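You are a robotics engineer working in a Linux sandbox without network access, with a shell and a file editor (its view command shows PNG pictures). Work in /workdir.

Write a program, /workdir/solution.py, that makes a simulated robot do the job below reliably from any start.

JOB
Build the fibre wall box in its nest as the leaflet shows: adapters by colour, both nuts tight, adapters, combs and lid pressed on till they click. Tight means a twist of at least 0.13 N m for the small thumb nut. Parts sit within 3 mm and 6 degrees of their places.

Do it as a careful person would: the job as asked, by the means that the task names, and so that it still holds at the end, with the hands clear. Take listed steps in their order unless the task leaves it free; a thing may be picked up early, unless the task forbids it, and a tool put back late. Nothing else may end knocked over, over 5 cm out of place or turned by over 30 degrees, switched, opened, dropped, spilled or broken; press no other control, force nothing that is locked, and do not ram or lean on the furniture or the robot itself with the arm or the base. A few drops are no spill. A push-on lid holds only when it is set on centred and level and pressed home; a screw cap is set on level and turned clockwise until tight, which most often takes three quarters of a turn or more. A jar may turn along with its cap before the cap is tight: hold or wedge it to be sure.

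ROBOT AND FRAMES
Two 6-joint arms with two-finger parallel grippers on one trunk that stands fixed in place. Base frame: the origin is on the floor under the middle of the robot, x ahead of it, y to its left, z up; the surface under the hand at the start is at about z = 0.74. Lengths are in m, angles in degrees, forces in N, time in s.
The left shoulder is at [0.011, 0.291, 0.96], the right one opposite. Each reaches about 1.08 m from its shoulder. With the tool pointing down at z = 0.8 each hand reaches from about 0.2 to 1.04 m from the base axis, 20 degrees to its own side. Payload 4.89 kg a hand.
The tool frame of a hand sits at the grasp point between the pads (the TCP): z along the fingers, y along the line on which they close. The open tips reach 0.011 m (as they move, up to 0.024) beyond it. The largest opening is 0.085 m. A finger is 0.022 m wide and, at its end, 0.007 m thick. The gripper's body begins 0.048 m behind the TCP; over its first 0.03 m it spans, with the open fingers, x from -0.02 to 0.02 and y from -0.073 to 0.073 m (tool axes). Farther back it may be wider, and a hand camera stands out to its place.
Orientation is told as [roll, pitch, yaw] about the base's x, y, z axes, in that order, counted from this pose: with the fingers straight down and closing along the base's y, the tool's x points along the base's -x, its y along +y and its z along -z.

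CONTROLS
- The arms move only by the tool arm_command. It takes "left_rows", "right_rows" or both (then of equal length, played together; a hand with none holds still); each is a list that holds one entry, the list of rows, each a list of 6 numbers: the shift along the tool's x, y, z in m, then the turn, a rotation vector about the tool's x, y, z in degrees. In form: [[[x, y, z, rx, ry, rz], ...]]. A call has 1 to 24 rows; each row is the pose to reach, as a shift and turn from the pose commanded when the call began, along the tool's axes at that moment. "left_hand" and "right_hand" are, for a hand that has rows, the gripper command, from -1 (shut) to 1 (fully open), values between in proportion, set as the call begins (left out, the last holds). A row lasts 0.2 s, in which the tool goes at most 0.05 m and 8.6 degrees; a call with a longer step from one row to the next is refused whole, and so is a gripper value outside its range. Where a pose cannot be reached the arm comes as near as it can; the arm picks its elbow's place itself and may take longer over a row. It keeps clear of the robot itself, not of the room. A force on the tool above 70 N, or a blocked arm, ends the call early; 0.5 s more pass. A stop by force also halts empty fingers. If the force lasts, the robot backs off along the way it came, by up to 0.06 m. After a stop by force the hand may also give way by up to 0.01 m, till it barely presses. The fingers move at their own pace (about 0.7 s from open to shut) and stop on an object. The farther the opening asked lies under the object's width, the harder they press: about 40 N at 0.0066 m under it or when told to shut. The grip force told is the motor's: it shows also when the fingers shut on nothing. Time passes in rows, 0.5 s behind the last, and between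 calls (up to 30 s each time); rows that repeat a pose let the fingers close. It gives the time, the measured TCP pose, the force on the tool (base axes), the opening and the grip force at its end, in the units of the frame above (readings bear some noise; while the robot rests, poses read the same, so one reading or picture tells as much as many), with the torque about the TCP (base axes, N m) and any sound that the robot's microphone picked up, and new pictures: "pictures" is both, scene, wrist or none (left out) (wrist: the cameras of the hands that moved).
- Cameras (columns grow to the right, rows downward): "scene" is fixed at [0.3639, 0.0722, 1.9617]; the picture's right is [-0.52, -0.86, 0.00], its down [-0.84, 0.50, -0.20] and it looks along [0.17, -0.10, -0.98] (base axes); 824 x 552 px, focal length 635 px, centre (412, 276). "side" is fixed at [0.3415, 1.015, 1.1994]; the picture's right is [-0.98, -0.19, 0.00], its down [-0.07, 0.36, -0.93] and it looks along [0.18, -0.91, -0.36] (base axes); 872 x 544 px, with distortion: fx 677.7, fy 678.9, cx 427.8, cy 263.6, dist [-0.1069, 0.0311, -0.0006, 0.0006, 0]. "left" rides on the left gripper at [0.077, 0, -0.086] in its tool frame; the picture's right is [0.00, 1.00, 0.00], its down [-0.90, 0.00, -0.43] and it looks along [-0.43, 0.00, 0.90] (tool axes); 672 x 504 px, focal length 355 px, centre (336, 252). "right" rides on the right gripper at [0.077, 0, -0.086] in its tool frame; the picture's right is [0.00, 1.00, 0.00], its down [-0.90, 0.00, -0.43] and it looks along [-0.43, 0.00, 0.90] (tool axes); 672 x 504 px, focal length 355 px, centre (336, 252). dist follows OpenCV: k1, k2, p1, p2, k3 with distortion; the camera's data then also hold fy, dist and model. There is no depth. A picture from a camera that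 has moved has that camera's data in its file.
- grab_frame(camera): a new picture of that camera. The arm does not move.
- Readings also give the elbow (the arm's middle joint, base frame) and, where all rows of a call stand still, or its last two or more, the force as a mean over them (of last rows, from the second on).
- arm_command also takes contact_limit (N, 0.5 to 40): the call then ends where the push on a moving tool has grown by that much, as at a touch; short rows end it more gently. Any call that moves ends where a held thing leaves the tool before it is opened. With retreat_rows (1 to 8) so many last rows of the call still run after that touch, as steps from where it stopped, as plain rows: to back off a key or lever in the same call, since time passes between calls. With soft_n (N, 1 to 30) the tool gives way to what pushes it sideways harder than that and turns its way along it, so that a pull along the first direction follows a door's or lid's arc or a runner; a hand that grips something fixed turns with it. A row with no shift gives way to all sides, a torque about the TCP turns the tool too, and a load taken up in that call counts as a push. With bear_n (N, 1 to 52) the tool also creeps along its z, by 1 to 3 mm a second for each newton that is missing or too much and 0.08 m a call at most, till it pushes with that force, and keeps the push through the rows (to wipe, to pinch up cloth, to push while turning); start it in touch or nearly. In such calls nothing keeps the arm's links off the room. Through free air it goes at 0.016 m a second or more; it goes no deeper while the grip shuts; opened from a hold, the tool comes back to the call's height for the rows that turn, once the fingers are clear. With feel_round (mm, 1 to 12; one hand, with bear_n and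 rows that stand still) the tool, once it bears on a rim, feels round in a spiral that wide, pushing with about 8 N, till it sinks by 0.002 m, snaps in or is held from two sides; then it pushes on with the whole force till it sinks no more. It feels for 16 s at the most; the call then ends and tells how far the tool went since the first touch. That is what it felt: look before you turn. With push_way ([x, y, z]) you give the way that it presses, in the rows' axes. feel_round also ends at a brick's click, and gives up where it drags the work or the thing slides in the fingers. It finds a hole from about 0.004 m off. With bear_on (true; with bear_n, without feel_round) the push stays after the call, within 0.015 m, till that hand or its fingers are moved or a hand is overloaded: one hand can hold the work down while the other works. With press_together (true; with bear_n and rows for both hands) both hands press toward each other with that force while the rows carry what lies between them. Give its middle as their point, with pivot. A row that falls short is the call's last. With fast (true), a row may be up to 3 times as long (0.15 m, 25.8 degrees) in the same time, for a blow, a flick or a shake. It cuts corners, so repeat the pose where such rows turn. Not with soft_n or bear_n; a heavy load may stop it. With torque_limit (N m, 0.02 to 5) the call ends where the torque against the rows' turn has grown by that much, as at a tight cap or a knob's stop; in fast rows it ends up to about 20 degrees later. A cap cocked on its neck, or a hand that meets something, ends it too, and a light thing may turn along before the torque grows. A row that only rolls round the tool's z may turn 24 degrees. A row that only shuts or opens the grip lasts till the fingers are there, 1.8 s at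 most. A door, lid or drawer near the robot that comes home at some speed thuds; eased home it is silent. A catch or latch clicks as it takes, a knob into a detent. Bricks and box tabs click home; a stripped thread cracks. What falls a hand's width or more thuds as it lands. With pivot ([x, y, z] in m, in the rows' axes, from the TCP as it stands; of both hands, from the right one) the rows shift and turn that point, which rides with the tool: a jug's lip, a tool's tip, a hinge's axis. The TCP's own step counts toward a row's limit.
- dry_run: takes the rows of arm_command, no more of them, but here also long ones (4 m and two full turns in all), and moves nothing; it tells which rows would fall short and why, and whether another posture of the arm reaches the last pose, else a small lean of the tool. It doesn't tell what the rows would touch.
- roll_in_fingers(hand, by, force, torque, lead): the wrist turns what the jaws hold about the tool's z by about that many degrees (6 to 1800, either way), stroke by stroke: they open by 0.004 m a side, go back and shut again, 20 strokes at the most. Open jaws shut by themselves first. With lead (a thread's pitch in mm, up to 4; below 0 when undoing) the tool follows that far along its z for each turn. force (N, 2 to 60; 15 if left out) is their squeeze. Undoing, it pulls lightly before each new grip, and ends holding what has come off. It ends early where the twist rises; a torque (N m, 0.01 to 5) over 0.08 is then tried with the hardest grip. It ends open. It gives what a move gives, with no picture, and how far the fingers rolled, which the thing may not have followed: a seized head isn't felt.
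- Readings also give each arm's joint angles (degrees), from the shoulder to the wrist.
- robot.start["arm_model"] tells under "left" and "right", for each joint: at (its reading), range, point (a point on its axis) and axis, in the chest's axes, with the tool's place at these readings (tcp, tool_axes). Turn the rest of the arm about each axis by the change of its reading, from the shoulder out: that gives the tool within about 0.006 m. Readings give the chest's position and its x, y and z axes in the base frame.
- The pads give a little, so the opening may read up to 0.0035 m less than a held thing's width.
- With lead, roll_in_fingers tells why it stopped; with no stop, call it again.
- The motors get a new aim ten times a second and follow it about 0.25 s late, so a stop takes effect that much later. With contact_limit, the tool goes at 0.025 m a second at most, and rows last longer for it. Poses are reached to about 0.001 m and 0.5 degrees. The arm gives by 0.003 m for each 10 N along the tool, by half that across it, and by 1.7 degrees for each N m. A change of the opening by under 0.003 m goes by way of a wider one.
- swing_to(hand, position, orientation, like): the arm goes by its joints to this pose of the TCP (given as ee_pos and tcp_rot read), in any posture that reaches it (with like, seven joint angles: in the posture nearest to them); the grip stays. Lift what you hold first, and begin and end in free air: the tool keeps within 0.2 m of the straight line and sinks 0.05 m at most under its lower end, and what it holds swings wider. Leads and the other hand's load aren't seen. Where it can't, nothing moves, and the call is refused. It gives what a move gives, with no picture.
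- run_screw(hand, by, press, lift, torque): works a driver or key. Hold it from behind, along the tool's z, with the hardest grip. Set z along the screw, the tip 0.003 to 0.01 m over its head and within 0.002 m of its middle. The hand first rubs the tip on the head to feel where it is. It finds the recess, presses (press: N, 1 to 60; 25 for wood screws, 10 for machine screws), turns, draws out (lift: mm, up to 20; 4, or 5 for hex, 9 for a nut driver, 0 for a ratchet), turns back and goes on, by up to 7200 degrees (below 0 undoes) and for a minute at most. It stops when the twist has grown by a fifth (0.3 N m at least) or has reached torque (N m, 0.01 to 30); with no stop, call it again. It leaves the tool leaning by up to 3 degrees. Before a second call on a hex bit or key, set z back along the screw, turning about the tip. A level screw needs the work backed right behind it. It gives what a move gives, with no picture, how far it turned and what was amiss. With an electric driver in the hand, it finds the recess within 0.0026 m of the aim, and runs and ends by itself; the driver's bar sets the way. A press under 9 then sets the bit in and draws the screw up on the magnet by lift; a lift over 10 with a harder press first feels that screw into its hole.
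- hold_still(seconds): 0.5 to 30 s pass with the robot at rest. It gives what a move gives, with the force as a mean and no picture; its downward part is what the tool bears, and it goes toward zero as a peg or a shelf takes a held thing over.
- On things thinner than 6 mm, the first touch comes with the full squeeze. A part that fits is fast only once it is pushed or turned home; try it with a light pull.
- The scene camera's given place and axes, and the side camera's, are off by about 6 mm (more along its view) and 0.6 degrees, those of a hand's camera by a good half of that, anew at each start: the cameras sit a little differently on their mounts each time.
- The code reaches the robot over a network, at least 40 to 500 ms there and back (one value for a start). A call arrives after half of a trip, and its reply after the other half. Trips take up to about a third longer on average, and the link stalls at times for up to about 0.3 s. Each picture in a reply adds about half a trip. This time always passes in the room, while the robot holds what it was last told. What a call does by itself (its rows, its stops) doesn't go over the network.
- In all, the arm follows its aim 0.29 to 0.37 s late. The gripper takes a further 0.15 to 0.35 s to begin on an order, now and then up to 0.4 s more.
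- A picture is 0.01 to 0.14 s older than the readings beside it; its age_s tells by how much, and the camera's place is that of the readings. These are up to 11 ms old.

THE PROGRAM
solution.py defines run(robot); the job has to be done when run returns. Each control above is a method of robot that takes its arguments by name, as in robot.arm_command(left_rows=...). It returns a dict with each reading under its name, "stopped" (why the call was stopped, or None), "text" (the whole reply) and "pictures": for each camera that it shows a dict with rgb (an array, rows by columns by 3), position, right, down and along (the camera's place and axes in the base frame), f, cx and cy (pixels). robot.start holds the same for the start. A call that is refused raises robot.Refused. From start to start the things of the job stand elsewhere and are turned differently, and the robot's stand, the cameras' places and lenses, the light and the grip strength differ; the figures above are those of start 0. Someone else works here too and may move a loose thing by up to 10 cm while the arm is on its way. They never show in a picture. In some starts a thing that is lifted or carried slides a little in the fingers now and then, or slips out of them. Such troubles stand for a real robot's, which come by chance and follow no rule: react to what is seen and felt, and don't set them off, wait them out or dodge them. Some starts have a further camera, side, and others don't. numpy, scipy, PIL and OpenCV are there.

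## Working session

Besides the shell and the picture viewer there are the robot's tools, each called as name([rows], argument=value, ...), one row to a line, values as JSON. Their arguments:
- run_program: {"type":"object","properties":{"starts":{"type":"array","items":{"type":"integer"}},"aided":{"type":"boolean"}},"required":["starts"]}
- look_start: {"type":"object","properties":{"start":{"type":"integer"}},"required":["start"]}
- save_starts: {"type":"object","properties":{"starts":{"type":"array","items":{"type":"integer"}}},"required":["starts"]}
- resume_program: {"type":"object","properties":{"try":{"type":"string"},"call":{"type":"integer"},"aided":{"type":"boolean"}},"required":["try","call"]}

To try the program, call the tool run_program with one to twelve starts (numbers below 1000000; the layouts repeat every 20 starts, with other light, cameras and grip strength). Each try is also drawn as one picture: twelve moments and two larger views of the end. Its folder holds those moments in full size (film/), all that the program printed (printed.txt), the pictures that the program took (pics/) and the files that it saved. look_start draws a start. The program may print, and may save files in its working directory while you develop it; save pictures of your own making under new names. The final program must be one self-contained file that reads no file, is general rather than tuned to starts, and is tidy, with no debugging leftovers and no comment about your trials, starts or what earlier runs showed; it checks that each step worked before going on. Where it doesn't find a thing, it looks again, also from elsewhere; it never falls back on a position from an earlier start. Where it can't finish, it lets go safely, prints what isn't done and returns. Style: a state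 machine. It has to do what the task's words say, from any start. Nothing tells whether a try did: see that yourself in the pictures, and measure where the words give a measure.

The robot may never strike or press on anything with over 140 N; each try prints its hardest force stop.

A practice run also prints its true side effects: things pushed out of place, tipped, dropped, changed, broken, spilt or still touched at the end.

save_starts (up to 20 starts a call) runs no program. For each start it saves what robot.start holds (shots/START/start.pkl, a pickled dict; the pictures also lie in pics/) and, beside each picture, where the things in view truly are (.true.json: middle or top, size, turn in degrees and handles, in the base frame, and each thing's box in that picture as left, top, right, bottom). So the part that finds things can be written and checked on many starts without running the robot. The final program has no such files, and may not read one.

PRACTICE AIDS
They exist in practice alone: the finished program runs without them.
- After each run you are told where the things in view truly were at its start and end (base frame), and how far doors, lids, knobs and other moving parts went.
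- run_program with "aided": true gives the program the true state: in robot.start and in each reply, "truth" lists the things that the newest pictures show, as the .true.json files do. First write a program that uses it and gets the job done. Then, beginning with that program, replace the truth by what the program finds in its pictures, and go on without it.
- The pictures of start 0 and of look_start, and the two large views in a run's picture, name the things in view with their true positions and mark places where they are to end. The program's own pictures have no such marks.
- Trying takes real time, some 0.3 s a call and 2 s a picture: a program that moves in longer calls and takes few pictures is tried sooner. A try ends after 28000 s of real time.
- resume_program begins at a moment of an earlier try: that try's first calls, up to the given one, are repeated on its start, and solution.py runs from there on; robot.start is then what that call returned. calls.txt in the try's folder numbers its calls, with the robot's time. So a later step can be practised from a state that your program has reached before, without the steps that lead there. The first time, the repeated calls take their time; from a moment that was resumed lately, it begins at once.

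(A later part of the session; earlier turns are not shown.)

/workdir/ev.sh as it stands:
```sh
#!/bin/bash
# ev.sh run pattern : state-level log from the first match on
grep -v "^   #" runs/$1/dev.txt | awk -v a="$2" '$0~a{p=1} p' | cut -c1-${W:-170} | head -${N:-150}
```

run_program(starts=[78,79,80,81,82,83,84,85,86,87,88,89], aided=true)

```text
start 78: the program ran to its end; ended at 1175 s after 495 calls; force stops 0; side effects: none; picture: runs/017_start78/film.png
truly, at the start (base frame, m): cable grommet middle [0.645, -0.043, 0.747], turned -72.0 degrees; cable grommet middle [0.872, -0.292, 0.747], turned -68.0 degrees; fibre spool middle [0.946, -0.205, 0.747], turned 30.0 degrees; fibre spool middle [0.603, -0.449, 0.747], turned -175.0 degrees; splitter module middle [0.811, -0.368, 0.746], turned -33.0 degrees; cable clamp bar middle [0.697, 0.453, 0.744], turned -56.0 degrees; white splice cassette middle [1.028, -0.315, 0.744], turned 25.0 degrees; cassette cover middle [0.933, -0.006, 0.744], turned -92.0 degrees; blue adapter middle [0.835, -0.184, 0.745], turned 149.0 degrees; blue adapter middle [0.783, -0.164, 0.745], turned -18.0 degrees; green adapter middle [0.68, -0.418, 0.745], turned 3.0 degrees; green adapter middle [0.767, -0.237, 0.745], turned -78.0 degrees; small thumb nut middle [0.641, 0.189, 0.746], turned 67.0 degrees; small thumb nut middle [0.664, 0.338, 0.746], turned 55.0 degrees; splice comb middle [0.71, -0.311, 0.745], turned -121.0 degrees; splice comb middle [0.531, -0.324, 0.745], turned 11.0 degrees
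truly, at the end (base frame, m): cable grommet middle [0.714, 0.037, 0.757], turned -90.0 degrees; cable grommet middle [0.713, 0.071, 0.757], turned 90.0 degrees; fibre spool middle [0.833, -0.076, 0.757], turned 121.0 degrees; fibre spool middle [0.833, 0.067, 0.757], turned 110.0 degrees; splitter module middle [0.833, -0.004, 0.756], turned 90.0 degrees; cable clamp bar middle [0.747, 0.054, 0.76], turned -90.0 degrees; white splice cassette middle [0.833, -0.004, 0.769], turned 90.0 degrees; cassette cover middle [0.833, -0.004, 0.778], turned 90.0 degrees; blue adapter middle [0.747, -0.016, 0.761], turned -90.0 degrees; blue adapter middle [0.747, -0.04, 0.761], turned 90.0 degrees; green adapter middle [0.747, -0.064, 0.761], turned -90.0 degrees; green adapter middle [0.747, -0.088, 0.761], turned -90.0 degrees; small thumb nut middle [0.747, 0.026, 0.77], turned 143.0 degrees; small thumb nut middle [0.747, 0.084, 0.77], turned 39.0 degrees; splice comb middle [0.833, -0.032, 0.774], turned -90.0 degrees; splice comb middle [0.833, 0.024, 0.774], turned -90.0 degrees
Setback in CARRY: the part has slid in the fingers
Setback in APPROACH: the comb is not where it was
Setback in CARRY: the part has slid in the fingers
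Setback in CARRY: stopped in row 11 (left hand): the held thing left the tool; the commanded pose is now the measured one
The box is built.

start 79: the program ran to its end; ended at 1102 s after 415 calls; force stops 0; side effects: none; picture: runs/017_start79/film.png
truly, at the start (base frame, m): cable grommet middle [0.701, -0.335, 0.747], turned 0.0 degrees; cable grommet middle [0.873, -0.148, 0.747], turned -76.0 degrees; fibre spool middle [0.812, -0.157, 0.747], turned 91.0 degrees; fibre spool middle [0.55, -0.17, 0.747], turned 83.0 degrees; splitter module middle [0.833, -0.392, 0.746], turned -87.0 degrees; cable clamp bar middle [0.651, 0.183, 0.744], turned 178.0 degrees; white splice cassette middle [0.983, -0.289, 0.744], turned -178.0 degrees; cassette cover middle [0.904, -0.003, 0.744], turned -92.0 degrees; blue adapter middle [0.738, -0.127, 0.745], turned -51.0 degrees; blue adapter middle [0.764, -0.231, 0.745], turned 129.0 degrees; green adapter middle [0.645, -0.404, 0.745], turned 153.0 degrees; green adapter middle [0.668, -0.197, 0.745], turned 77.0 degrees; small thumb nut middle [0.577, 0.14, 0.746], turned -48.0 degrees; small thumb nut middle [0.583, 0.255, 0.746], turned -123.0 degrees; splice comb middle [0.548, -0.236, 0.745], turned 152.0 degrees; splice comb middle [0.592, -0.291, 0.745], turned -159.0 degrees
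truly, at the end (base frame, m): cable grommet middle [0.664, 0.087, 0.757], turned 90.0 degrees; cable grommet middle [0.664, 0.122, 0.757], turned -90.0 degrees; fibre spool middle [0.783, -0.027, 0.757], turned 91.0 degrees; fibre spool middle [0.783, 0.117, 0.757], turned 83.0 degrees; splitter module middle [0.783, 0.045, 0.756], turned 90.0 degrees; cable clamp bar middle [0.698, 0.105, 0.76], turned -90.0 degrees; white splice cassette middle [0.783, 0.045, 0.769], turned -90.0 degrees; cassette cover middle [0.783, 0.045, 0.778], turned -90.0 degrees; blue adapter middle [0.697, 0.033, 0.761], turned -90.0 degrees; blue adapter middle [0.697, 0.009, 0.761], turned 89.0 degrees; green adapter middle [0.697, -0.039, 0.761], turned -90.0 degrees; green adapter middle [0.697, -0.015, 0.761], turned 90.0 degrees; small thumb nut middle [0.697, 0.075, 0.77], turned -158.0 degrees; small thumb nut middle [0.697, 0.133, 0.77], turned -139.0 degrees; splice comb middle [0.784, 0.073, 0.774], turned 90.0 degrees; splice comb middle [0.783, 0.017, 0.774], turned -90.0 degrees
The box is built.

start 80: the program ran to its end; ended at 896 s after 399 calls; force stops 0; side effects: none; picture: runs/017_start80/film.png
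truly, at the start (base frame, m): cable grommet middle [0.388, -0.058, 0.747], turned 78.0 degrees; cable grommet middle [0.535, -0.247, 0.747], turned -106.0 degrees; fibre spool middle [0.472, -0.027, 0.747], turned 103.0 degrees; fibre spool middle [0.534, -0.411, 0.747], turned 31.0 degrees; splitter module middle [0.725, -0.373, 0.746], turned 86.0 degrees; cable clamp bar middle [0.451, 0.081, 0.744], turned 140.0 degrees; white splice cassette middle [0.878, -0.335, 0.744], turned -95.0 degrees; cassette cover middle [0.796, -0.051, 0.744], turned -104.0 degrees; blue adapter middle [0.68, -0.187, 0.745], turned -114.0 degrees; blue adapter middle [0.538, -0.173, 0.745], turned 112.0 degrees; green adapter middle [0.531, -0.324, 0.745], turned 179.0 degrees; green adapter middle [0.618, -0.121, 0.745], turned -59.0 degrees; small thumb nut middle [0.644, 0.393, 0.746], turned -126.0 degrees; small thumb nut middle [0.418, 0.411, 0.746], turned 50.0 degrees; splice comb middle [0.443, -0.185, 0.745], turned -41.0 degrees; splice comb middle [0.602, -0.362, 0.745], turned -165.0 degrees
truly, at the end (base frame, m): cable grommet middle [0.564, 0.088, 0.757], turned 91.0 degrees; cable grommet middle [0.564, 0.121, 0.757], turned -90.0 degrees; fibre spool middle [0.683, 0.117, 0.757], turned 104.0 degrees; fibre spool middle [0.683, -0.026, 0.757], turned 122.0 degrees; splitter module middle [0.684, 0.046, 0.756], turned -90.0 degrees; cable clamp bar middle [0.597, 0.105, 0.76], turned 91.0 degrees; white splice cassette middle [0.684, 0.045, 0.769], turned -90.0 degrees; cassette cover middle [0.684, 0.046, 0.778], turned -90.0 degrees; blue adapter middle [0.597, 0.033, 0.761], turned -90.0 degrees; blue adapter middle [0.597, 0.009, 0.761], turned 90.0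 degrees; green adapter middle [0.597, -0.015, 0.761], turned -91.0 degrees; green adapter middle [0.597, -0.039, 0.761], turned -90.0 degrees; small thumb nut middle [0.597, 0.075, 0.77], turned -144.0 degrees; small thumb nut middle [0.597, 0.133, 0.77], turned 31.0 degrees; splice comb middle [0.684, 0.073, 0.774], turned -90.0 degrees; splice comb middle [0.684, 0.017, 0.774], turned -90.0 degrees
The box is built.

start 81: the program ran to its end; ended at 933 s after 378 calls; force stops 0; side effects: none; picture: runs/017_start81/film.png
truly, at the start (base frame, m): cable grommet middle [0.418, -0.209, 0.747], turned 82.0 degrees; cable grommet middle [0.527, -0.15, 0.747], turned -166.0 degrees; fibre spool middle [0.55, -0.061, 0.747], turned 38.0 degrees; fibre spool middle [0.759, -0.463, 0.747], turned 122.0 degrees; splitter module middle [0.765, -0.199, 0.746], turned -163.0 degrees; cable clamp bar middle [0.61, 0.348, 0.744], turned -117.0 degrees; white splice cassette middle [0.873, -0.159, 0.744], turned 89.0 degrees; cassette cover middle [0.844, 0.028, 0.744], turned -89.0 degrees; blue adapter middle [0.678, -0.187, 0.745], turned -106.0 degrees; blue adapter middle [0.631, -0.315, 0.745], turned -145.0 degrees; green adapter middle [0.798, -0.286, 0.745], turned -154.0 degrees; green adapter middle [0.619, -0.264, 0.745], turned -102.0 degrees; small thumb nut middle [0.584, 0.206, 0.746], turned -93.0 degrees; small thumb nut middle [0.467, 0.274, 0.746], turned -1.0 degrees; splice comb middle [0.608, -0.203, 0.745], turned 177.0 degrees; splice comb middle [0.666, -0.381, 0.745], turned 50.0 degrees
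truly, at the end (base frame, m): cable grommet middle [0.614, 0.071, 0.757], turned 90.0 degrees; cable grommet middle [0.614, 0.038, 0.757], turned 91.0 degrees; fibre spool middle [0.733, 0.067, 0.757], turned 38.0 degrees; fibre spool middle [0.734, -0.076, 0.757], turned -148.0 degrees; splitter module middle [0.733, -0.005, 0.756], turned -90.0 degrees; cable clamp bar middle [0.648, 0.055, 0.76], turned 90.0 degrees; white splice cassette middle [0.733, -0.004, 0.769], turned 90.0 degrees; cassette cover middle [0.734, -0.005, 0.778], turned -90.0 degrees; blue adapter middle [0.647, -0.017, 0.761], turned -90.0 degrees; blue adapter middle [0.647, -0.041, 0.761], turned -90.0 degrees; green adapter middle [0.647, -0.089, 0.761], turned -90.0 degrees; green adapter middle [0.647, -0.065, 0.761], turned -90.0 degrees; small thumb nut middle [0.647, 0.025, 0.77], turned -88.0 degrees; small thumb nut middle [0.647, 0.083, 0.77], turned -20.0 degrees; splice comb middle [0.733, 0.024, 0.774], turned 90.0 degrees; splice comb middle [0.733, -0.032, 0.774], turned 90.0 degrees
Setback in GRASP: the fingers closed to 0 mm, not on the thumb nut
The box is built.

start 82: the program ran to its end; ended at 919 s after 400 calls; force stops 0; side effects: none; picture: runs/017_start82/film.png
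truly, at the start (base frame, m): cable grommet middle [0.631, 0.106, 0.747], turned 109.0 degrees; cable grommet middle [0.925, -0.466, 0.747], turned 19.0 degrees; fibre spool middle [0.805, -0.353, 0.747], turned 1.0 degrees; fibre spool middle [0.701, -0.152, 0.747], turned -77.0 degrees; splitter module middle [0.799, -0.473, 0.746], turned -20.0 degrees; cable clamp bar middle [0.686, 0.267, 0.744], turned -136.0 degrees; white splice cassette middle [1.049, -0.29, 0.744], turned 161.0 degrees; cassette cover middle [0.954, 0.013, 0.744], turned -102.0 degrees; blue adapter middle [0.92, -0.122, 0.745], turned 41.0 degrees; blue adapter middle [0.814, -0.285, 0.745], turned 131.0 degrees; green adapter middle [0.634, -0.21, 0.745], turned 118.0 degrees; green adapter middle [0.865, -0.175, 0.745], turned -96.0 degrees; small thumb nut middle [0.668, 0.377, 0.746], turned -108.0 degrees; small thumb nut middle [0.582, 0.341, 0.746], turned -130.0 degrees; splice comb middle [0.525, -0.148, 0.745], turned 143.0 degrees; splice comb middle [0.521, -0.251, 0.745], turned -109.0 degrees
truly, at the end (base frame, m): cable grommet middle [0.714, 0.087, 0.757], turned 90.0 degrees; cable grommet middle [0.714, 0.12, 0.757], turned 90.0 degrees; fibre spool middle [0.833, -0.027, 0.757], turned 92.0 degrees; fibre spool middle [0.834, 0.116, 0.757], turned -166.0 degrees; splitter module middle [0.834, 0.045, 0.756], turned 90.0 degrees; cable clamp bar middle [0.748, 0.104, 0.76], turned 90.0 degrees; white splice cassette middle [0.833, 0.044, 0.769], turned -90.0 degrees; cassette cover middle [0.833, 0.044, 0.778], turned 90.0 degrees; blue adapter middle [0.747, 0.009, 0.761], turned 90.0 degrees; blue adapter middle [0.747, 0.033, 0.761], turned 90.0 degrees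; green adapter middle [0.747, -0.039, 0.761], turned 90.0 degrees; green adapter middle [0.747, -0.015, 0.761], turned -90.0 degrees; small thumb nut middle [0.747, 0.133, 0.77], turned -121.0 degrees; small thumb nut middle [0.747, 0.075, 0.77], turned -144.0 degrees; splice comb middle [0.833, 0.072, 0.774], turned 90.0 degrees; splice comb middle [0.833, 0.016, 0.774], turned -89.0 degrees
The box is built.

start 83: the program ran to its end; ended at 964 s after 388 calls; force stops 0; side effects: none; picture: runs/017_start83/film.png
truly, at the start (base frame, m): cable grommet middle [0.538, 0.129, 0.747], turned -50.0 degrees; cable grommet middle [0.797, -0.456, 0.747], turned 33.0 degrees; fibre spool middle [0.876, -0.375, 0.747], turned 122.0 degrees; fibre spool middle [0.599, 0.133, 0.747], turned -24.0 degrees; splitter module middle [0.549, -0.41, 0.746], turned 77.0 degrees; cable clamp bar middle [0.692, 0.258, 0.744], turned -109.0 degrees; white splice cassette middle [0.939, -0.28, 0.744], turned -174.0 degrees; cassette cover middle [0.904, 0.006, 0.744], turned 108.0 degrees; blue adapter middle [0.786, -0.202, 0.745], turned -157.0 degrees; blue adapter middle [0.723, -0.248, 0.745], turned -107.0 degrees; green adapter middle [0.627, -0.316, 0.745], turned -118.0 degrees; green adapter middle [0.612, -0.122, 0.745], turned 65.0 degrees; small thumb nut middle [0.517, 0.224, 0.746], turned 177.0 degrees; small thumb nut middle [0.468, 0.283, 0.746], turned 103.0 degrees; splice comb middle [0.47, -0.118, 0.745], turned 142.0 degrees; splice comb middle [0.651, -0.367, 0.745], turned 123.0 degrees
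truly, at the end (base frame, m): cable grommet middle [0.664, 0.087, 0.757], turned -90.0 degrees; cable grommet middle [0.664, 0.121, 0.757], turned 91.0 degrees; fibre spool middle [0.784, -0.027, 0.757], turned -149.0 degrees; fibre spool middle [0.783, 0.117, 0.757], turned -40.0 degrees; splitter module middle [0.783, 0.045, 0.756], turned 90.0 degrees; cable clamp bar middle [0.697, 0.103, 0.76], turned 90.0 degrees; white splice cassette middle [0.783, 0.046, 0.769], turned -90.0 degrees; cassette cover middle [0.783, 0.045, 0.778], turned -90.0 degrees; blue adapter middle [0.697, 0.033, 0.761], turned -90.0 degrees; blue adapter middle [0.697, 0.009, 0.761], turned -90.0 degrees; green adapter middle [0.697, -0.039, 0.761], turned -89.0 degrees; green adapter middle [0.697, -0.015, 0.761], turned 90.0 degrees; small thumb nut middle [0.697, 0.075, 0.77], turned -115.0 degrees; small thumb nut middle [0.697, 0.133, 0.77], turned 83.0 degrees; splice comb middle [0.783, 0.074, 0.774], turned 90.0 degrees; splice comb middle [0.783, 0.018, 0.774], turned 90.0 degrees
The box is built.

start 84: the program ran to its end; ended at 980 s after 384 calls; force stops 0; side effects: none; picture: runs/017_start84/film.png
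truly, at the start (base frame, m): cable grommet middle [0.631, -0.398, 0.747], turned 154.0 degrees; cable grommet middle [0.768, -0.335, 0.747], turned -23.0 degrees; fibre spool middle [0.876, -0.459, 0.747], turned -124.0 degrees; fibre spool middle [0.677, -0.164, 0.747], turned 12.0 degrees; splitter module middle [0.941, -0.297, 0.746], turned 104.0 degrees; cable clamp bar middle [0.567, 0.005, 0.744], turned -69.0 degrees; white splice cassette middle [0.847, -0.288, 0.744], turned -94.0 degrees; cassette cover middle [0.911, -0.052, 0.744], turned -87.0 degrees; blue adapter middle [0.775, -0.158, 0.745], turned 176.0 degrees; blue adapter middle [0.703, -0.342, 0.745], turned -83.0 degrees; green adapter middle [0.735, -0.429, 0.745], turned -121.0 degrees; green adapter middle [0.78, -0.247, 0.745], turned 140.0 degrees; small thumb nut middle [0.533, 0.199, 0.746], turned 80.0 degrees; small thumb nut middle [0.568, 0.31, 0.746], turned -26.0 degrees; splice comb middle [0.648, -0.246, 0.745], turned 35.0 degrees; splice comb middle [0.654, -0.33, 0.745], turned -168.0 degrees
truly, at the end (base frame, m): cable grommet middle [0.664, 0.036, 0.757], turned -89.0 degrees; cable grommet middle [0.664, 0.07, 0.757], turned 91.0 degrees; fibre spool middle [0.783, -0.078, 0.757], turned -34.0 degrees; fibre spool middle [0.783, 0.066, 0.757], turned 13.0 degrees; splitter module middle [0.783, -0.006, 0.756], turned -90.0 degrees; cable clamp bar middle [0.697, 0.054, 0.76], turned -90.0 degrees; white splice cassette middle [0.783, -0.005, 0.769], turned -90.0 degrees; cassette cover middle [0.783, -0.006, 0.778], turned -90.0 degrees; blue adapter middle [0.697, -0.041, 0.761], turned -90.0 degrees; blue adapter middle [0.697, -0.017, 0.761], turned -90.0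 degrees; green adapter middle [0.697, -0.089, 0.761], turned -90.0 degrees; green adapter middle [0.697, -0.065, 0.761], turned -90.0 degrees; small thumb nut middle [0.697, 0.025, 0.77], turned -27.0 degrees; small thumb nut middle [0.697, 0.082, 0.77], turned -48.0 degrees; splice comb middle [0.783, -0.033, 0.774], turned 90.0 degrees; splice comb middle [0.783, 0.023, 0.774], turned 90.0 degrees
Setback in GRASP: the fingers closed to 0 mm, not on the blue adapter
The box is built.

start 85: the program ran to its end; ended at 1570 s after 612 calls; force stops 0; side effects: none; picture: runs/017_start85/film.png
truly, at the start (base frame, m): cable grommet middle [0.737, -0.174, 0.747], turned -38.0 degrees; cable grommet middle [0.966, -0.444, 0.747], turned -43.0 degrees; fibre spool middle [0.779, -0.42, 0.747], turned 138.0 degrees; fibre spool middle [0.938, -0.083, 0.747], turned -164.0 degrees; splitter module middle [0.676, -0.425, 0.746], turned -62.0 degrees; cable clamp bar middle [0.675, 0.39, 0.744], turned 112.0 degrees; white splice cassette middle [0.936, -0.303, 0.744], turned 49.0 degrees; cassette cover middle [0.96, 0.049, 0.744], turned -66.0 degrees; blue adapter middle [0.807, -0.187, 0.745], turned -145.0 degrees; blue adapter middle [0.748, -0.298, 0.745], turned -83.0 degrees; green adapter middle [0.63, -0.29, 0.745], turned -175.0 degrees; green adapter middle [0.866, -0.163, 0.745], turned -58.0 degrees; small thumb nut middle [0.507, 0.215, 0.746], turned 134.0 degrees; small thumb nut middle [0.658, 0.249, 0.746], turned 121.0 degrees; splice comb middle [0.651, -0.236, 0.745], turned -151.0 degrees; splice comb middle [0.618, -0.36, 0.745], turned 3.0 degrees
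truly, at the end (base frame, m): cable grommet middle [0.713, 0.037, 0.757], turned -89.0 degrees; cable grommet middle [0.713, 0.071, 0.757], turned 91.0 degrees; fibre spool middle [0.832, 0.067, 0.757], turned 48.0 degrees; fibre spool middle [0.833, -0.077, 0.757], turned -75.0 degrees; splitter module middle [0.833, -0.004, 0.756], turned 90.0 degrees; cable clamp bar middle [0.747, 0.053, 0.76], turned 91.0 degrees; white splice cassette middle [0.833, -0.004, 0.769], turned 90.0 degrees; cassette cover middle [0.833, -0.005, 0.778], turned -90.0 degrees; blue adapter middle [0.747, -0.017, 0.761], turned -90.0 degrees; blue adapter middle [0.747, -0.041, 0.761], turned -89.0 degrees; green adapter middle [0.747, -0.065, 0.761], turned -90.0 degrees; green adapter middle [0.747, -0.089, 0.761], turned -90.0 degrees; small thumb nut middle [0.747, 0.025, 0.77], turned -153.0 degrees; small thumb nut middle [0.747, 0.083, 0.77], turned 102.0 degrees; splice comb middle [0.834, -0.032, 0.774], turned -90.0 degrees; splice comb middle [0.833, 0.024, 0.774], turned -90.0 degrees
Setback in CARRY: stopped in row 1 (right hand): the held thing left the tool; the commanded pose is now the measured one
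Setback in GRASP: the fingers closed to 13 mm, not on the blue adapter
Setback in GRASP: stopped in row 1 (right hand): the held thing left the tool; the commanded pose is now the measured one
Setback in GRASP: the fingers closed to 0 mm, not on the blue adapter
Setback in GRASP: the fingers closed to 0 mm, not on the blue adapter
Setback in GRASP: the fingers closed to 0 mm, not on the blue adapter
Setback in GRASP: the fingers closed to 16 mm, not on the blue adapter
Setback in CARRY: the part has slid in the fingers
Setback in APPROACH: what looked like the cassette cover does not fit its shape
The box is built.

start 86: the program ran to its end; ended at 1839 s after 639 calls; force stops 0; side effects: none; picture: runs/017_start86/film.png
truly, at the start (base frame, m): cable grommet middle [0.626, 0.042, 0.747], turned 99.0 degrees; cable grommet middle [0.618, -0.416, 0.747], turned -64.0 degrees; fibre spool middle [0.619, -0.057, 0.747], turned 13.0 degrees; fibre spool middle [0.661, -0.271, 0.747], turned 176.0 degrees; splitter module middle [0.53, -0.055, 0.746], turned -71.0 degrees; cable clamp bar middle [0.64, 0.504, 0.744], turned 9.0 degrees; white splice cassette middle [0.866, -0.251, 0.744], turned -104.0 degrees; cassette cover middle [0.894, -0.016, 0.744], turned -88.0 degrees; blue adapter middle [0.781, -0.161, 0.745], turned -156.0 degrees; blue adapter middle [0.628, -0.211, 0.745], turned -149.0 degrees; green adapter middle [0.764, -0.322, 0.745], turned 18.0 degrees; green adapter middle [0.571, -0.138, 0.745], turned -104.0 degrees; small thumb nut middle [0.553, 0.341, 0.746], turned -74.0 degrees; small thumb nut middle [0.475, 0.427, 0.746], turned 27.0 degrees; splice comb middle [0.574, -0.196, 0.745], turned 68.0 degrees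; splice comb middle [0.578, -0.29, 0.745], turned 132.0 degrees
truly, at the end (base frame, m): cable grommet middle [0.664, 0.087, 0.757], turned 90.0 degrees; cable grommet middle [0.664, 0.121, 0.757], turned 90.0 degrees; fibre spool middle [0.783, 0.117, 0.757], turned -77.0 degrees; fibre spool middle [0.783, -0.027, 0.757], turned -94.0 degrees; splitter module middle [0.783, 0.045, 0.756], turned 90.0 degrees; cable clamp bar middle [0.697, 0.103, 0.76], turned -90.0 degrees; white splice cassette middle [0.783, 0.046, 0.769], turned -90.0 degrees; cassette cover middle [0.782, 0.046, 0.778], turned -90.0 degrees; blue adapter middle [0.697, 0.009, 0.761], turned -89.0 degrees; blue adapter middle [0.697, 0.033, 0.761], turned -90.0 degrees; green adapter middle [0.697, -0.039, 0.761], turned 90.0 degrees; green adapter middle [0.697, -0.015, 0.761], turned -90.0 degrees; small thumb nut middle [0.697, 0.133, 0.77], turned 57.0 degrees; small thumb nut middle [0.697, 0.075, 0.77], turned -5.0 degrees; splice comb middle [0.783, 0.018, 0.774], turned 90.0 degrees; splice comb middle [0.783, 0.074, 0.774], turned 90.0 degrees
Setback in CARRY: stopped in row 1 (right hand): the held thing left the tool; the commanded pose is now the measured one
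Setback in GRASP: the fingers closed to 0 mm, not on the green adapter
Setback in CARRY: the part has slid in the fingers
Setback in CARRY: the part has slid in the fingers
Setback in SET_ASIDE: stopped in row 8 (right hand): the held thing left the tool; the commanded pose is now the measured one
The box is built.

start 87: the program ran to its end; ended at 988 s after 410 calls; force stops 0; side effects: none; picture: runs/017_start87/film.png
truly, at the start (base frame, m): cable grommet middle [0.563, 0.006, 0.747], turned -107.0 degrees; cable grommet middle [0.641, -0.255, 0.747], turned -101.0 degrees; fibre spool middle [0.608, -0.145, 0.747], turned -133.0 degrees; fibre spool middle [0.817, -0.454, 0.747], turned 163.0 degrees; splitter module middle [0.713, -0.361, 0.746], turned -6.0 degrees; cable clamp bar middle [0.798, 0.154, 0.744], turned -141.0 degrees; white splice cassette middle [0.978, -0.327, 0.744], turned -9.0 degrees; cassette cover middle [0.895, -0.138, 0.744], turned -80.0 degrees; blue adapter middle [0.772, -0.175, 0.745], turned 155.0 degrees; blue adapter middle [0.73, -0.31, 0.745], turned -103.0 degrees; green adapter middle [0.679, -0.457, 0.745], turned -80.0 degrees; green adapter middle [0.704, -0.144, 0.745], turned -89.0 degrees; small thumb nut middle [0.676, 0.197, 0.746], turned 34.0 degrees; small thumb nut middle [0.612, 0.277, 0.746], turned 37.0 degrees; splice comb middle [0.533, -0.179, 0.745], turned 154.0 degrees; splice comb middle [0.564, -0.251, 0.745], turned -31.0 degrees
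truly, at the end (base frame, m): cable grommet middle [0.663, 0.037, 0.757], turned 91.0 degrees; cable grommet middle [0.663, 0.071, 0.757], turned -90.0 degrees; fibre spool middle [0.783, 0.067, 0.757], turned -58.0 degrees; fibre spool middle [0.782, -0.077, 0.757], turned -106.0 degrees; splitter module middle [0.783, -0.005, 0.756], turned 90.0 degrees; cable clamp bar middle [0.697, 0.053, 0.76], turned 90.0 degrees; white splice cassette middle [0.782, -0.005, 0.769], turned 90.0 degrees; cassette cover middle [0.783, -0.006, 0.778], turned 90.0 degrees; blue adapter middle [0.697, -0.041, 0.761], turned -90.0 degrees; blue adapter middle [0.697, -0.017, 0.761], turned -90.0 degrees; green adapter middle [0.697, -0.065, 0.761], turned -90.0 degrees; small thumb nut middle [0.697, 0.025, 0.77], turned 107.0 degrees; small thumb nut middle [0.697, 0.083, 0.77], turned 18.0 degrees; splice comb middle [0.782, 0.023, 0.774], turned 90.0 degrees; splice comb middle [0.782, -0.033, 0.774], turned -90.0 degrees; wall box lid middle [0.747, -0.005, 0.79], turned 90.0 degrees
Setback in GRASP: the fingers closed to 0 mm, not on the grommet
The box is built.

start 88: the program ran to its end; ended at 947 s after 363 calls; force stops 0; side effects: none; picture: runs/017_start88/film.png
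truly, at the start (base frame, m): cable grommet middle [0.856, -0.139, 0.747], turned -135.0 degrees; cable grommet middle [0.511, -0.361, 0.747], turned -154.0 degrees; fibre spool middle [0.793, -0.455, 0.747], turned 111.0 degrees; fibre spool middle [0.485, -0.055, 0.747], turned 10.0 degrees; splitter module middle [0.735, -0.345, 0.746], turned -109.0 degrees; cable clamp bar middle [0.495, 0.361, 0.744], turned 33.0 degrees; white splice cassette middle [0.811, -0.291, 0.744], turned -88.0 degrees; cassette cover middle [0.842, 0.022, 0.744], turned -99.0 degrees; blue adapter middle [0.598, -0.156, 0.745], turned -87.0 degrees; blue adapter middle [0.557, -0.319, 0.745], turned -128.0 degrees; green adapter middle [0.557, -0.373, 0.745], turned -94.0 degrees; green adapter middle [0.704, -0.226, 0.745], turned -35.0 degrees; small thumb nut middle [0.515, 0.284, 0.746], turned 32.0 degrees; small thumb nut middle [0.657, 0.472, 0.746], turned -178.0 degrees; splice comb middle [0.548, -0.252, 0.745], turned 6.0 degrees; splice comb middle [0.616, -0.337, 0.745], turned -171.0 degrees
truly, at the end (base frame, m): cable grommet middle [0.614, 0.071, 0.757], turned -90.0 degrees; cable grommet middle [0.613, 0.037, 0.757], turned -90.0 degrees; fibre spool middle [0.733, -0.077, 0.757], turned -160.0 degrees; fibre spool middle [0.732, 0.067, 0.757], turned 10.0 degrees; splitter module middle [0.733, -0.005, 0.756], turned -90.0 degrees; cable clamp bar middle [0.647, 0.054, 0.76], turned -90.0 degrees; white splice cassette middle [0.733, -0.005, 0.769], turned -90.0 degrees; cassette cover middle [0.733, -0.004, 0.778], turned -90.0 degrees; blue adapter middle [0.647, -0.017, 0.761], turned -91.0 degrees; blue adapter middle [0.647, -0.041, 0.761], turned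 -90.0 degrees; green adapter middle [0.647, -0.065, 0.761], turned -89.0 degrees; green adapter middle [0.647, -0.089, 0.761], turned 90.0 degrees; small thumb nut middle [0.647, 0.025, 0.77], turned 106.0 degrees; small thumb nut middle [0.647, 0.083, 0.77], turned 161.0 degrees; splice comb middle [0.733, 0.023, 0.774], turned -90.0 degrees; splice comb middle [0.733, -0.033, 0.774], turned -90.0 degrees
The box is built.

start 89: the program ran to its end; ended at 934 s after 390 calls; force stops 0; side effects: none; picture: runs/017_start89/film.png
truly, at the start (base frame, m): cable grommet middle [0.602, -0.268, 0.747], turned -31.0 degrees; cable grommet middle [0.593, -0.045, 0.747], turned -137.0 degrees; fibre spool middle [0.931, -0.23, 0.747], turned 54.0 degrees; fibre spool middle [0.857, -0.262, 0.747], turned -168.0 degrees; splitter module middle [0.804, -0.52, 0.746], turned 41.0 degrees; cable clamp bar middle [0.616, -0.111, 0.744], turned 155.0 degrees; white splice cassette middle [0.833, -0.374, 0.744], turned 179.0 degrees; cassette cover middle [0.936, -0.091, 0.744], turned 85.0 degrees; blue adapter middle [0.81, -0.207, 0.745], turned -104.0 degrees; blue adapter middle [0.695, -0.267, 0.745], turned -76.0 degrees; green adapter middle [0.801, -0.438, 0.745], turned -112.0 degrees; green adapter middle [0.802, -0.148, 0.745], turned -149.0 degrees; small thumb nut middle [0.541, 0.149, 0.746], turned 85.0 degrees; small thumb nut middle [0.613, 0.401, 0.746], turned -63.0 degrees; splice comb middle [0.52, -0.271, 0.745], turned 66.0 degrees; splice comb middle [0.586, -0.313, 0.745], turned 129.0 degrees
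truly, at the end (base frame, m): cable grommet middle [0.713, 0.071, 0.757], turned 90.0 degrees; cable grommet middle [0.714, 0.037, 0.757], turned 90.0 degrees; fibre spool middle [0.833, -0.077, 0.757], turned 144.0 degrees; fibre spool middle [0.832, 0.067, 0.757], turned 108.0 degrees; splitter module middle [0.833, -0.005, 0.756], turned 90.0 degrees; cable clamp bar middle [0.747, 0.054, 0.76], turned -90.0 degrees; white splice cassette middle [0.832, -0.005, 0.769], turned -90.0 degrees; cassette cover middle [0.832, -0.005, 0.778], turned 90.0 degrees; blue adapter middle [0.747, -0.017, 0.761], turned -90.0 degrees; blue adapter middle [0.747, -0.041, 0.761], turned -89.0 degrees; green adapter middle [0.747, -0.065, 0.761], turned -91.0 degrees; green adapter middle [0.747, -0.089, 0.761], turned -89.0 degrees; small thumb nut middle [0.747, 0.025, 0.77], turned -23.0 degrees; small thumb nut middle [0.747, 0.083, 0.77], turned -83.0 degrees; splice comb middle [0.832, -0.033, 0.774], turned 90.0 degrees; splice comb middle [0.832, 0.023, 0.774], turned 90.0 degrees
Setback in APPROACH: the spool is not where it was
The box is built.
```

```bash
cd /workdir; cp solution.py v/sol_017.py; V=1 python3 an.py 017
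```

```text
== runs/017_start78 t 1175 grip 44 built snaps 7 check max 1.3 0.6 min s 0.66
  ins -0.1x2 -0.3 -0.1 0.1 0.4 -0.0 0.2 4.5x2! 5.1! 0.1 2.4 2.3 -0.5 2.4 -0.2 -0.0 1.4
   [240s green adapter 1] Setback in CARRY: the part has slid in the fingers | SE:green adapter 1 | SE:green adapter 1 | SE:spool 1 | SE:spool 2 | SE:cassette | [796s comb 1] Setback in APPROACH: the comb is not where it was | SE:comb 1 | SE:cassette cover | [990s lid] Setback in CARRY: the part has slid in the fingers | SE:lid | SE:lid | [1053s lid] Setback in CARRY: stopped in row 11 (left hand): the held thing left the tool; the commanded pose is now the measured one | SE:lid | SE:lid | SE:lid
== runs/017_start79 t 1102 grip 40 built snaps 7 check max 1.0 1.2 min s 0.64
  ins -0.2 -0.6 0.1 0.0 0.0 0.0 0.2 4.8! 4.5! -0.1 2.5 2.4 -0.1 -0.4 -0.0 -0.1 1.3
   SE:grommet 2 | SE:green adapter 2 | SE:clamp bar | SE:splitter | SE:splitter | SE:cassette | [989s comb 2]    #371 t989 r n1 p[783.3  16.7 794.2] d[ 0.5 -0.1 -0.4] a0.3 F[ 0.  -0.   0.8] T-0.01 w34.0 g0 33.2 pop  | SE:cassette cover
== runs/017_start80 t 896 grip 36 built snaps 7 check max 1.5 1.3 min s 0.71
  ins -1.3x3 -0.2 0.1 0.0 -0.4 -0.2 0.0 4.6! 4.5! -0.4x2 3.3 4.1x2 -0.0 -0.0 0.0 -0.2 1.3
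   SE:grommet 1 | SE:grommet 1 | SE:thumb nut 2 | SE:spool 2
== runs/017_start81 t 932 grip 45 built snaps 7 check max 1.3 1.5 min s 0.67
  ins -0.4x3 -0.6 -0.1 0.2 0.3 -0.1 0.1 4.7! 4.4! -0.2 1.6 2.3 -0.2 0.2 -0.1 -0.2 1.5
   [347s thumb nut 1] Setback in GRASP: the fingers closed to 0 mm, not on the thumb nut | SE:thumb nut 1 | SE:spool 2
== runs/017_start82 t 919 grip 40 built snaps 7 check max 1.0 1.1 min s 0.76
  ins -0.2 -0.4 0.0 -0.3 -0.2 0.1 -0.3 4.7! 4.4! 0.1x2 2.5 3.1 -0.1 -0.4 -0.2 -0.3 1.0
   SE:grommet 2 | SE:blue adapter 2 | SE:splitter | SE:cassette | SE:cassette cover
== runs/017_start83 t 964 grip 42 built snaps 7 check max 1.3 0.6 min s 0.68
  ins -0.4x2 -0.7 -0.1 0.2 0.1 0.2 0.2x5 4.8! 5.0! -0.5 3.5 1.1 -0.5 0.1 0.1 -0.1 1.3
   SE:grommet 2 | SE:splitter | SE:cassette cover
== runs/017_start84 t 980 grip 38 built snaps 7 check max 1.3 0.6 min s 0.55
  ins -0.5 -0.6x2 0.3 0.0 -0.1 0.2 0.2 4.8! 4.7! -0.1 4.1 2.2 -0.2 -0.4 0.1 -0.3 1.2
   [224s blue adapter 2] Setback in GRASP: the fingers closed to 0 mm, not on the blue adapter | SE:blue adapter 2 | SE:spool 2 | SE:cassette cover
== runs/017_start85 t 1570 grip 36 built snaps 7 check max 1.3 0.8 min s 0.73
  ins -0.6x3 -0.4 -0.1 -0.2 0.1 -0.0 -0.0 4.8! 4.6! -0.2 2.1 2.7 -0.3 -0.2 -0.2 -0.1 1.5
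   SE:grommet 2 | [228s blue adapter 2] Setback in CARRY: stopped in row 1 (right hand): the held thing left the tool; the commanded pose is now the measured one | SE:blue adapter 2 | [285s blue adapter 2] Setback in GRASP: the fingers closed to 13 mm, not on the blue adapter | SE:blue adapter 2 | [342s blue adapter 2] Setback in GRASP: stopped in row 1 (right hand): the held thing left the tool; the commanded pose is now the measured one | SE:blue adapter 2 | [397s blue adapter 2] Setback in GRASP: the fingers closed to 0 mm, not on the blue adapter | SE:blue adapter 2 | [449s blue adapter 2] Setback in GRASP: the fingers closed to 0 mm, not on the blue adapter | SE:blue adapter 2 | [500s blue adapter 2] Setback in GRASP: the fingers closed to 0 mm, not on the blue adapter | SE:blue adapter 2 | [554s blue adapter 2] Setback in GRASP: the fingers closed to 16 mm, not on the blue adapter | SE:blue adapter 2 | SE:blue adapter 2 | SE:blue adapter 2 | SE:blue adapter 2 | SE:blue adapter 2 | [747s blue adapter 2] Setback in CARRY: the part has slid in the fingers | SE:blue adapter 2 | SE:blue adapter 2 | SE:spool 1 | SE:spool 2 | SE:cassette cover | [1416s cassette cover] Setback in APPROACH: what looked like the cassette cover does not fit its shape | SE:cassette cover | SE:cassette cover | SE:cassette cover
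== runs/017_start86 t 1839 grip 35 built snaps 7 check max 1.6 0.5 min s 0.69
  ins -0.4 -0.2x3 0.1 0.0 0.1 0.1 0.0 4.4x2! 4.7! -0.1 2.3x5 2.1 -0.2 -0.1 0.1 -0.1 1.2
   SE:grommet 1 | SE:grommet 2 | [255s blue adapter 1] Setback in CARRY: stopped in row 1 (right hand): the held thing left the tool; the commanded pose is now the measured one | SE:blue adapter 1 | SE:blue adapter 1 | SE:blue adapter 1 | [430s green adapter 1] Setback in GRASP: the fingers closed to 0 mm, not on the green adapter | SE:green adapter 1 | [585s thumb nut 1] Setback in CARRY: the part has slid in the fingers | SE:thumb nut 1 | SE:thumb nut 1 | SE:thumb nut 1 | SE:thumb nut 1 | SE:thumb nut 1 | SE:thumb nut 1 | SE:thumb nut 1 | SE:thumb nut 1 | SE:thumb nut 1 | SE:thumb nut 1 | SE:thumb nut 1 | SE:thumb nut 1 | SE:thumb nut 1 | SE:thumb nut 1 | [1395s splitter] Setback in CARRY: the part has slid in the fingers | SE:splitter | SE:splitter | SE:cassette cover | [1705s cassette cover] Setback in SET_ASIDE: stopped in row 8 (right hand): the held thing left the tool; the commanded pose is now the measured one | SE:cassette cover | SE:cassette cover
== runs/017_start87 t 988 grip 31 built snaps 7 check max 1.1 0.9 min s 0.56
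  ins -0.6 -0.0 -0.0 -0.1 -0.2 0.2 -0.1 4.7! 4.2x3! -0.1 2.8 1.8 -0.1 -0.4 -0.2 0.1 1.5
   [153s grommet 2] Setback in GRASP: the fingers closed to 0 mm, not on the grommet | SE:grommet 2 | SE:green adapter 1 | SE:green adapter 2 | SE:spool 2 | SE:cassette
== runs/017_start88 t 947 grip 28 built snaps 7 check max 1.5 0.9 min s 0.63
  ins -0.3 -0.9 0.1 -0.1 -0.0 -0.1 0.1 4.5! 4.6! -0.2 3.4 4.1 -0.4 -0.3 -0.3 0.0 1.4
   SE:spool 2 | SE:lid
== runs/017_start89 t 934 grip 37 built snaps 7 check max 1.2 0.6 min s 0.63
  ins -0.7 -0.6 0.0 -0.0 0.2 -0.3 0.2 4.7! 4.8! -0.2x2 3.1 3.6 -0.3 -0.1 0.3 -0.2 1.2
   SE:green adapter 2 | SE:splitter | [644s spool 1] Setback in APPROACH: the spool is not where it was | SE:spool 1 | SE:cassette cover
```

```bash
cd /workdir; N=110 ./ev.sh 017_start85 "^APPROACH blue adapter 1"
```

```text
APPROACH blue adapter 1
  plan right [ 807.7 -187.3  739.9] 35.1 0.2 True  grip [ 0.   0.  25.2] 0 0 lay 0 w 27.4 27.4 41.4 tool tilt 0
GRASP blue adapter 1
  held [-0.3 -0.  25.3] 0.0 -0.0
CARRY blue adapter 1
     slid False
INSERT blue adapter 1
RELEASE blue adapter 1
CHECK blue adapter 1
     fit check d[-0.1  0.4  0. ] a0.8 s0.95
APPROACH blue adapter 2
  plan right [ 748.3 -297.5  739.9] 97.1 0.6 True  grip [ 0.   0.  25.2] 0 0 lay 0 w 27.4 27.4 41.4 tool tilt 0
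GRASP blue adapter 2
  held [-0.2  0.  24.5] 0.0 0.0
CARRY blue adapter 2
Setback in CARRY: stopped in row 1 (right hand): the held thing left the tool; the commanded pose is now the measured one
RECOVER blue adapter 2
APPROACH blue adapter 2
SEARCH blue adapter 2
     hunt fit [730.8 -96.1 765.8] up 0.00 yaw 57 s0.36 m0.35
     hunt fit [731.5 -96.7 762.9] up 0.78 yaw 58 s0.82 m0.58
HUNT blue adapter (np.True_, 38) [ 748.6 -297.7  764.4  747.   -40.5  776.2]
APPROACH blue adapter 2
  plan right [734.2 -97.4 759.3] 58.2 83.7 False astray grip [  0.  -32.   19.1] -90 68 lay 60 w 21.9 21.9 35.9 tool tilt 33
GRASP blue adapter 2
Setback in GRASP: the fingers closed to 13 mm, not on the blue adapter
RECOVER blue adapter 2
APPROACH blue adapter 2
SEARCH blue adapter 2
     hunt fit [729.9 -97.3 768. ] up 1.00 yaw -123 s0.39 m0.37
     hunt fit [731.7 -96.9 763.5] up 0.78 yaw 59 s0.86 m0.71
HUNT blue adapter (np.True_, 38) [734.2 -97.4 759.3 734.2 -97.4 759.3]
APPROACH blue adapter 2
  plan right [734.  -97.2 759.9] 59.2 85.4 False astray grip [  0.  -36.   13.9] -90 68 lay 60 w 21.9 21.9 35.9 tool tilt 33
GRASP blue adapter 2
Setback in GRASP: stopped in row 1 (right hand): the held thing left the tool; the commanded pose is now the measured one
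RECOVER blue adapter 2
APPROACH blue adapter 2
SEARCH blue adapter 2
     hunt fit [730.8 -88.1 761. ] up 0.00 yaw -141 s0.48 m0.54
     hunt fit [729.5 -90.7 761.5] up 0.41 yaw -140 s0.93 m0.71
HUNT blue adapter (np.True_, 66) [734.  -97.2 759.9 734.  -97.2 759.9]
APPROACH blue adapter 2
  plan right [733.5 -88.4 759.5] -139.8 93.6 False astray grip [-33.   -0.   20.2] 180 60 lay 60 w 27.4 27.4 36.4 tool tilt 20
GRASP blue adapter 2
Setback in GRASP: the fingers closed to 0 mm, not on the blue adapter
RECOVER blue adapter 2
APPROACH blue adapter 2
SEARCH blue adapter 2
     hunt fit [730.7 -88.2 761. ] up 0.00 yaw -141 s0.46 m0.52
     hunt fit [729.4 -90.6 761.3] up 0.41 yaw -140 s0.90 m0.70
HUNT blue adapter (np.True_, 66) [733.5 -88.4 759.5 733.5 -88.4 759.5]
APPROACH blue adapter 2
  plan right [733.3 -88.5 759.4] -139.2 101.6 False astray grip [-33.   -0.   20.2] 180 60 lay 60 w 27.4 27.4 36.4 tool tilt 20
GRASP blue adapter 2
Setback in GRASP: the fingers closed to 0 mm, not on the blue adapter
RECOVER blue adapter 2
APPROACH blue adapter 2
SEARCH blue adapter 2
     hunt fit [730.8 -88.3 761. ] up -0.00 yaw -141 s0.43 m0.51
     hunt fit [729.5 -90.7 761.3] up 0.41 yaw -140 s0.91 m0.69
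HUNT blue adapter (np.True_, 66) [733.3 -88.5 759.4 733.3 -88.5 759.4]
APPROACH blue adapter 2
  plan right [733.3 -88.4 759.4] -139.4 105.9 False astray grip [-29.    0.    2.2] 180 60 lay 60 w 27.4 27.4 32.4 tool tilt 20
GRASP blue adapter 2
Setback in GRASP: the fingers closed to 0 mm, not on the blue adapter
RECOVER blue adapter 2
APPROACH blue adapter 2
SEARCH blue adapter 2
     hunt fit [726.9 -95.  761. ] up -0.00 yaw -179 s0.85 m0.70
     hunt fit [726.8 -95.3 760.6] up 0.02 yaw -179 s0.89 m0.66
HUNT blue adapter (np.True_, 90) [733.3 -88.4 759.4 733.3 -88.4 759.4]
APPROACH blue adapter 2
  plan right [731.5 -94.8 761. ] -178.7 93.6 False astray grip [-33.   -0.    7.3] 180 60 lay 60 w 27.4 27.4 41.4 tool tilt 30
GRASP blue adapter 2
Setback in GRASP: the fingers closed to 16 mm, not on the blue adapter
RECOVER blue adapter 2
APPROACH blue adapter 2
SEARCH blue adapter 2
     hunt fit [727.1 -87.9 761. ] up 0.00 yaw -179 s0.57 m0.56
     hunt fit [727.1 -89.  760.5] up -0.01 yaw 180 s0.85 m0.63
HUNT blue adapter (np.True_, 91) [731.5 -94.8 761.  731.5 -94.8 761. ]
APPROACH blue adapter 2
  plan right [732.2 -89.  760.6] -179.6 91.5 False astray grip [-29.   -0.    4.7] 180 60 lay 60 w 27.4 27.4 36.4 tool tilt 36
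GRASP blue adapter 2
  held [10.4  0.  27.5] 60.0 180.0
SET_ASIDE blue adapter 2
APPROACH blue adapter 2
SEARCH blue adapter 2
     hunt fit [ 758.3 -201.9  751. ] up 0.00 yaw -89 s0.95 m0.74
     hunt fit [ 758.2 -201.9  751.2] up 0.02 yaw -89 s0.95 m0.73
HUNT blue adapter (np.True_, 90) [ 758.1 -185.5  757.   758.1 -185.5  757. ]
APPROACH blue adapter 2
  plan right [ 758.2 -197.3  751. ] -89.4 33.3 False astray grip [-20.   -0.    8.7] 180 68 lay 60 w 27.4 27.4 41.4 tool tilt 22
GRASP blue adapter 2
  held [-0.5  0.  21.8] 68.0 180.0
SET_ASIDE blue adapter 2
APPROACH blue adapter 2
SEARCH blue adapter 2
     hunt fit [ 753.  -180.3  744.7] up 1.00 yaw -47 s0.91 m0.83
     hunt fit [ 753.  -180.5  744.3] up 1.00 yaw 133 s0.92 m0.85
HUNT blue adapter (np.False_, 0) [ 757.5 -186.3  750.1  757.5 -186.3  750.1]
APPROACH blue adapter 2
  plan right [ 753.2 -180.3  739.9] 133.5 0.3 True  grip [ 0.   0.  25.2] 180 0 lay 0 w 27.4 27.4 41.4 tool tilt 0
GRASP blue adapter 2
  held [-0.2 -0.  25.4] 0.0 180.0
CARRY blue adapter 2
     slid True
Setback in CARRY: the part has slid in the fingers
RECOVER blue adapter 2
```

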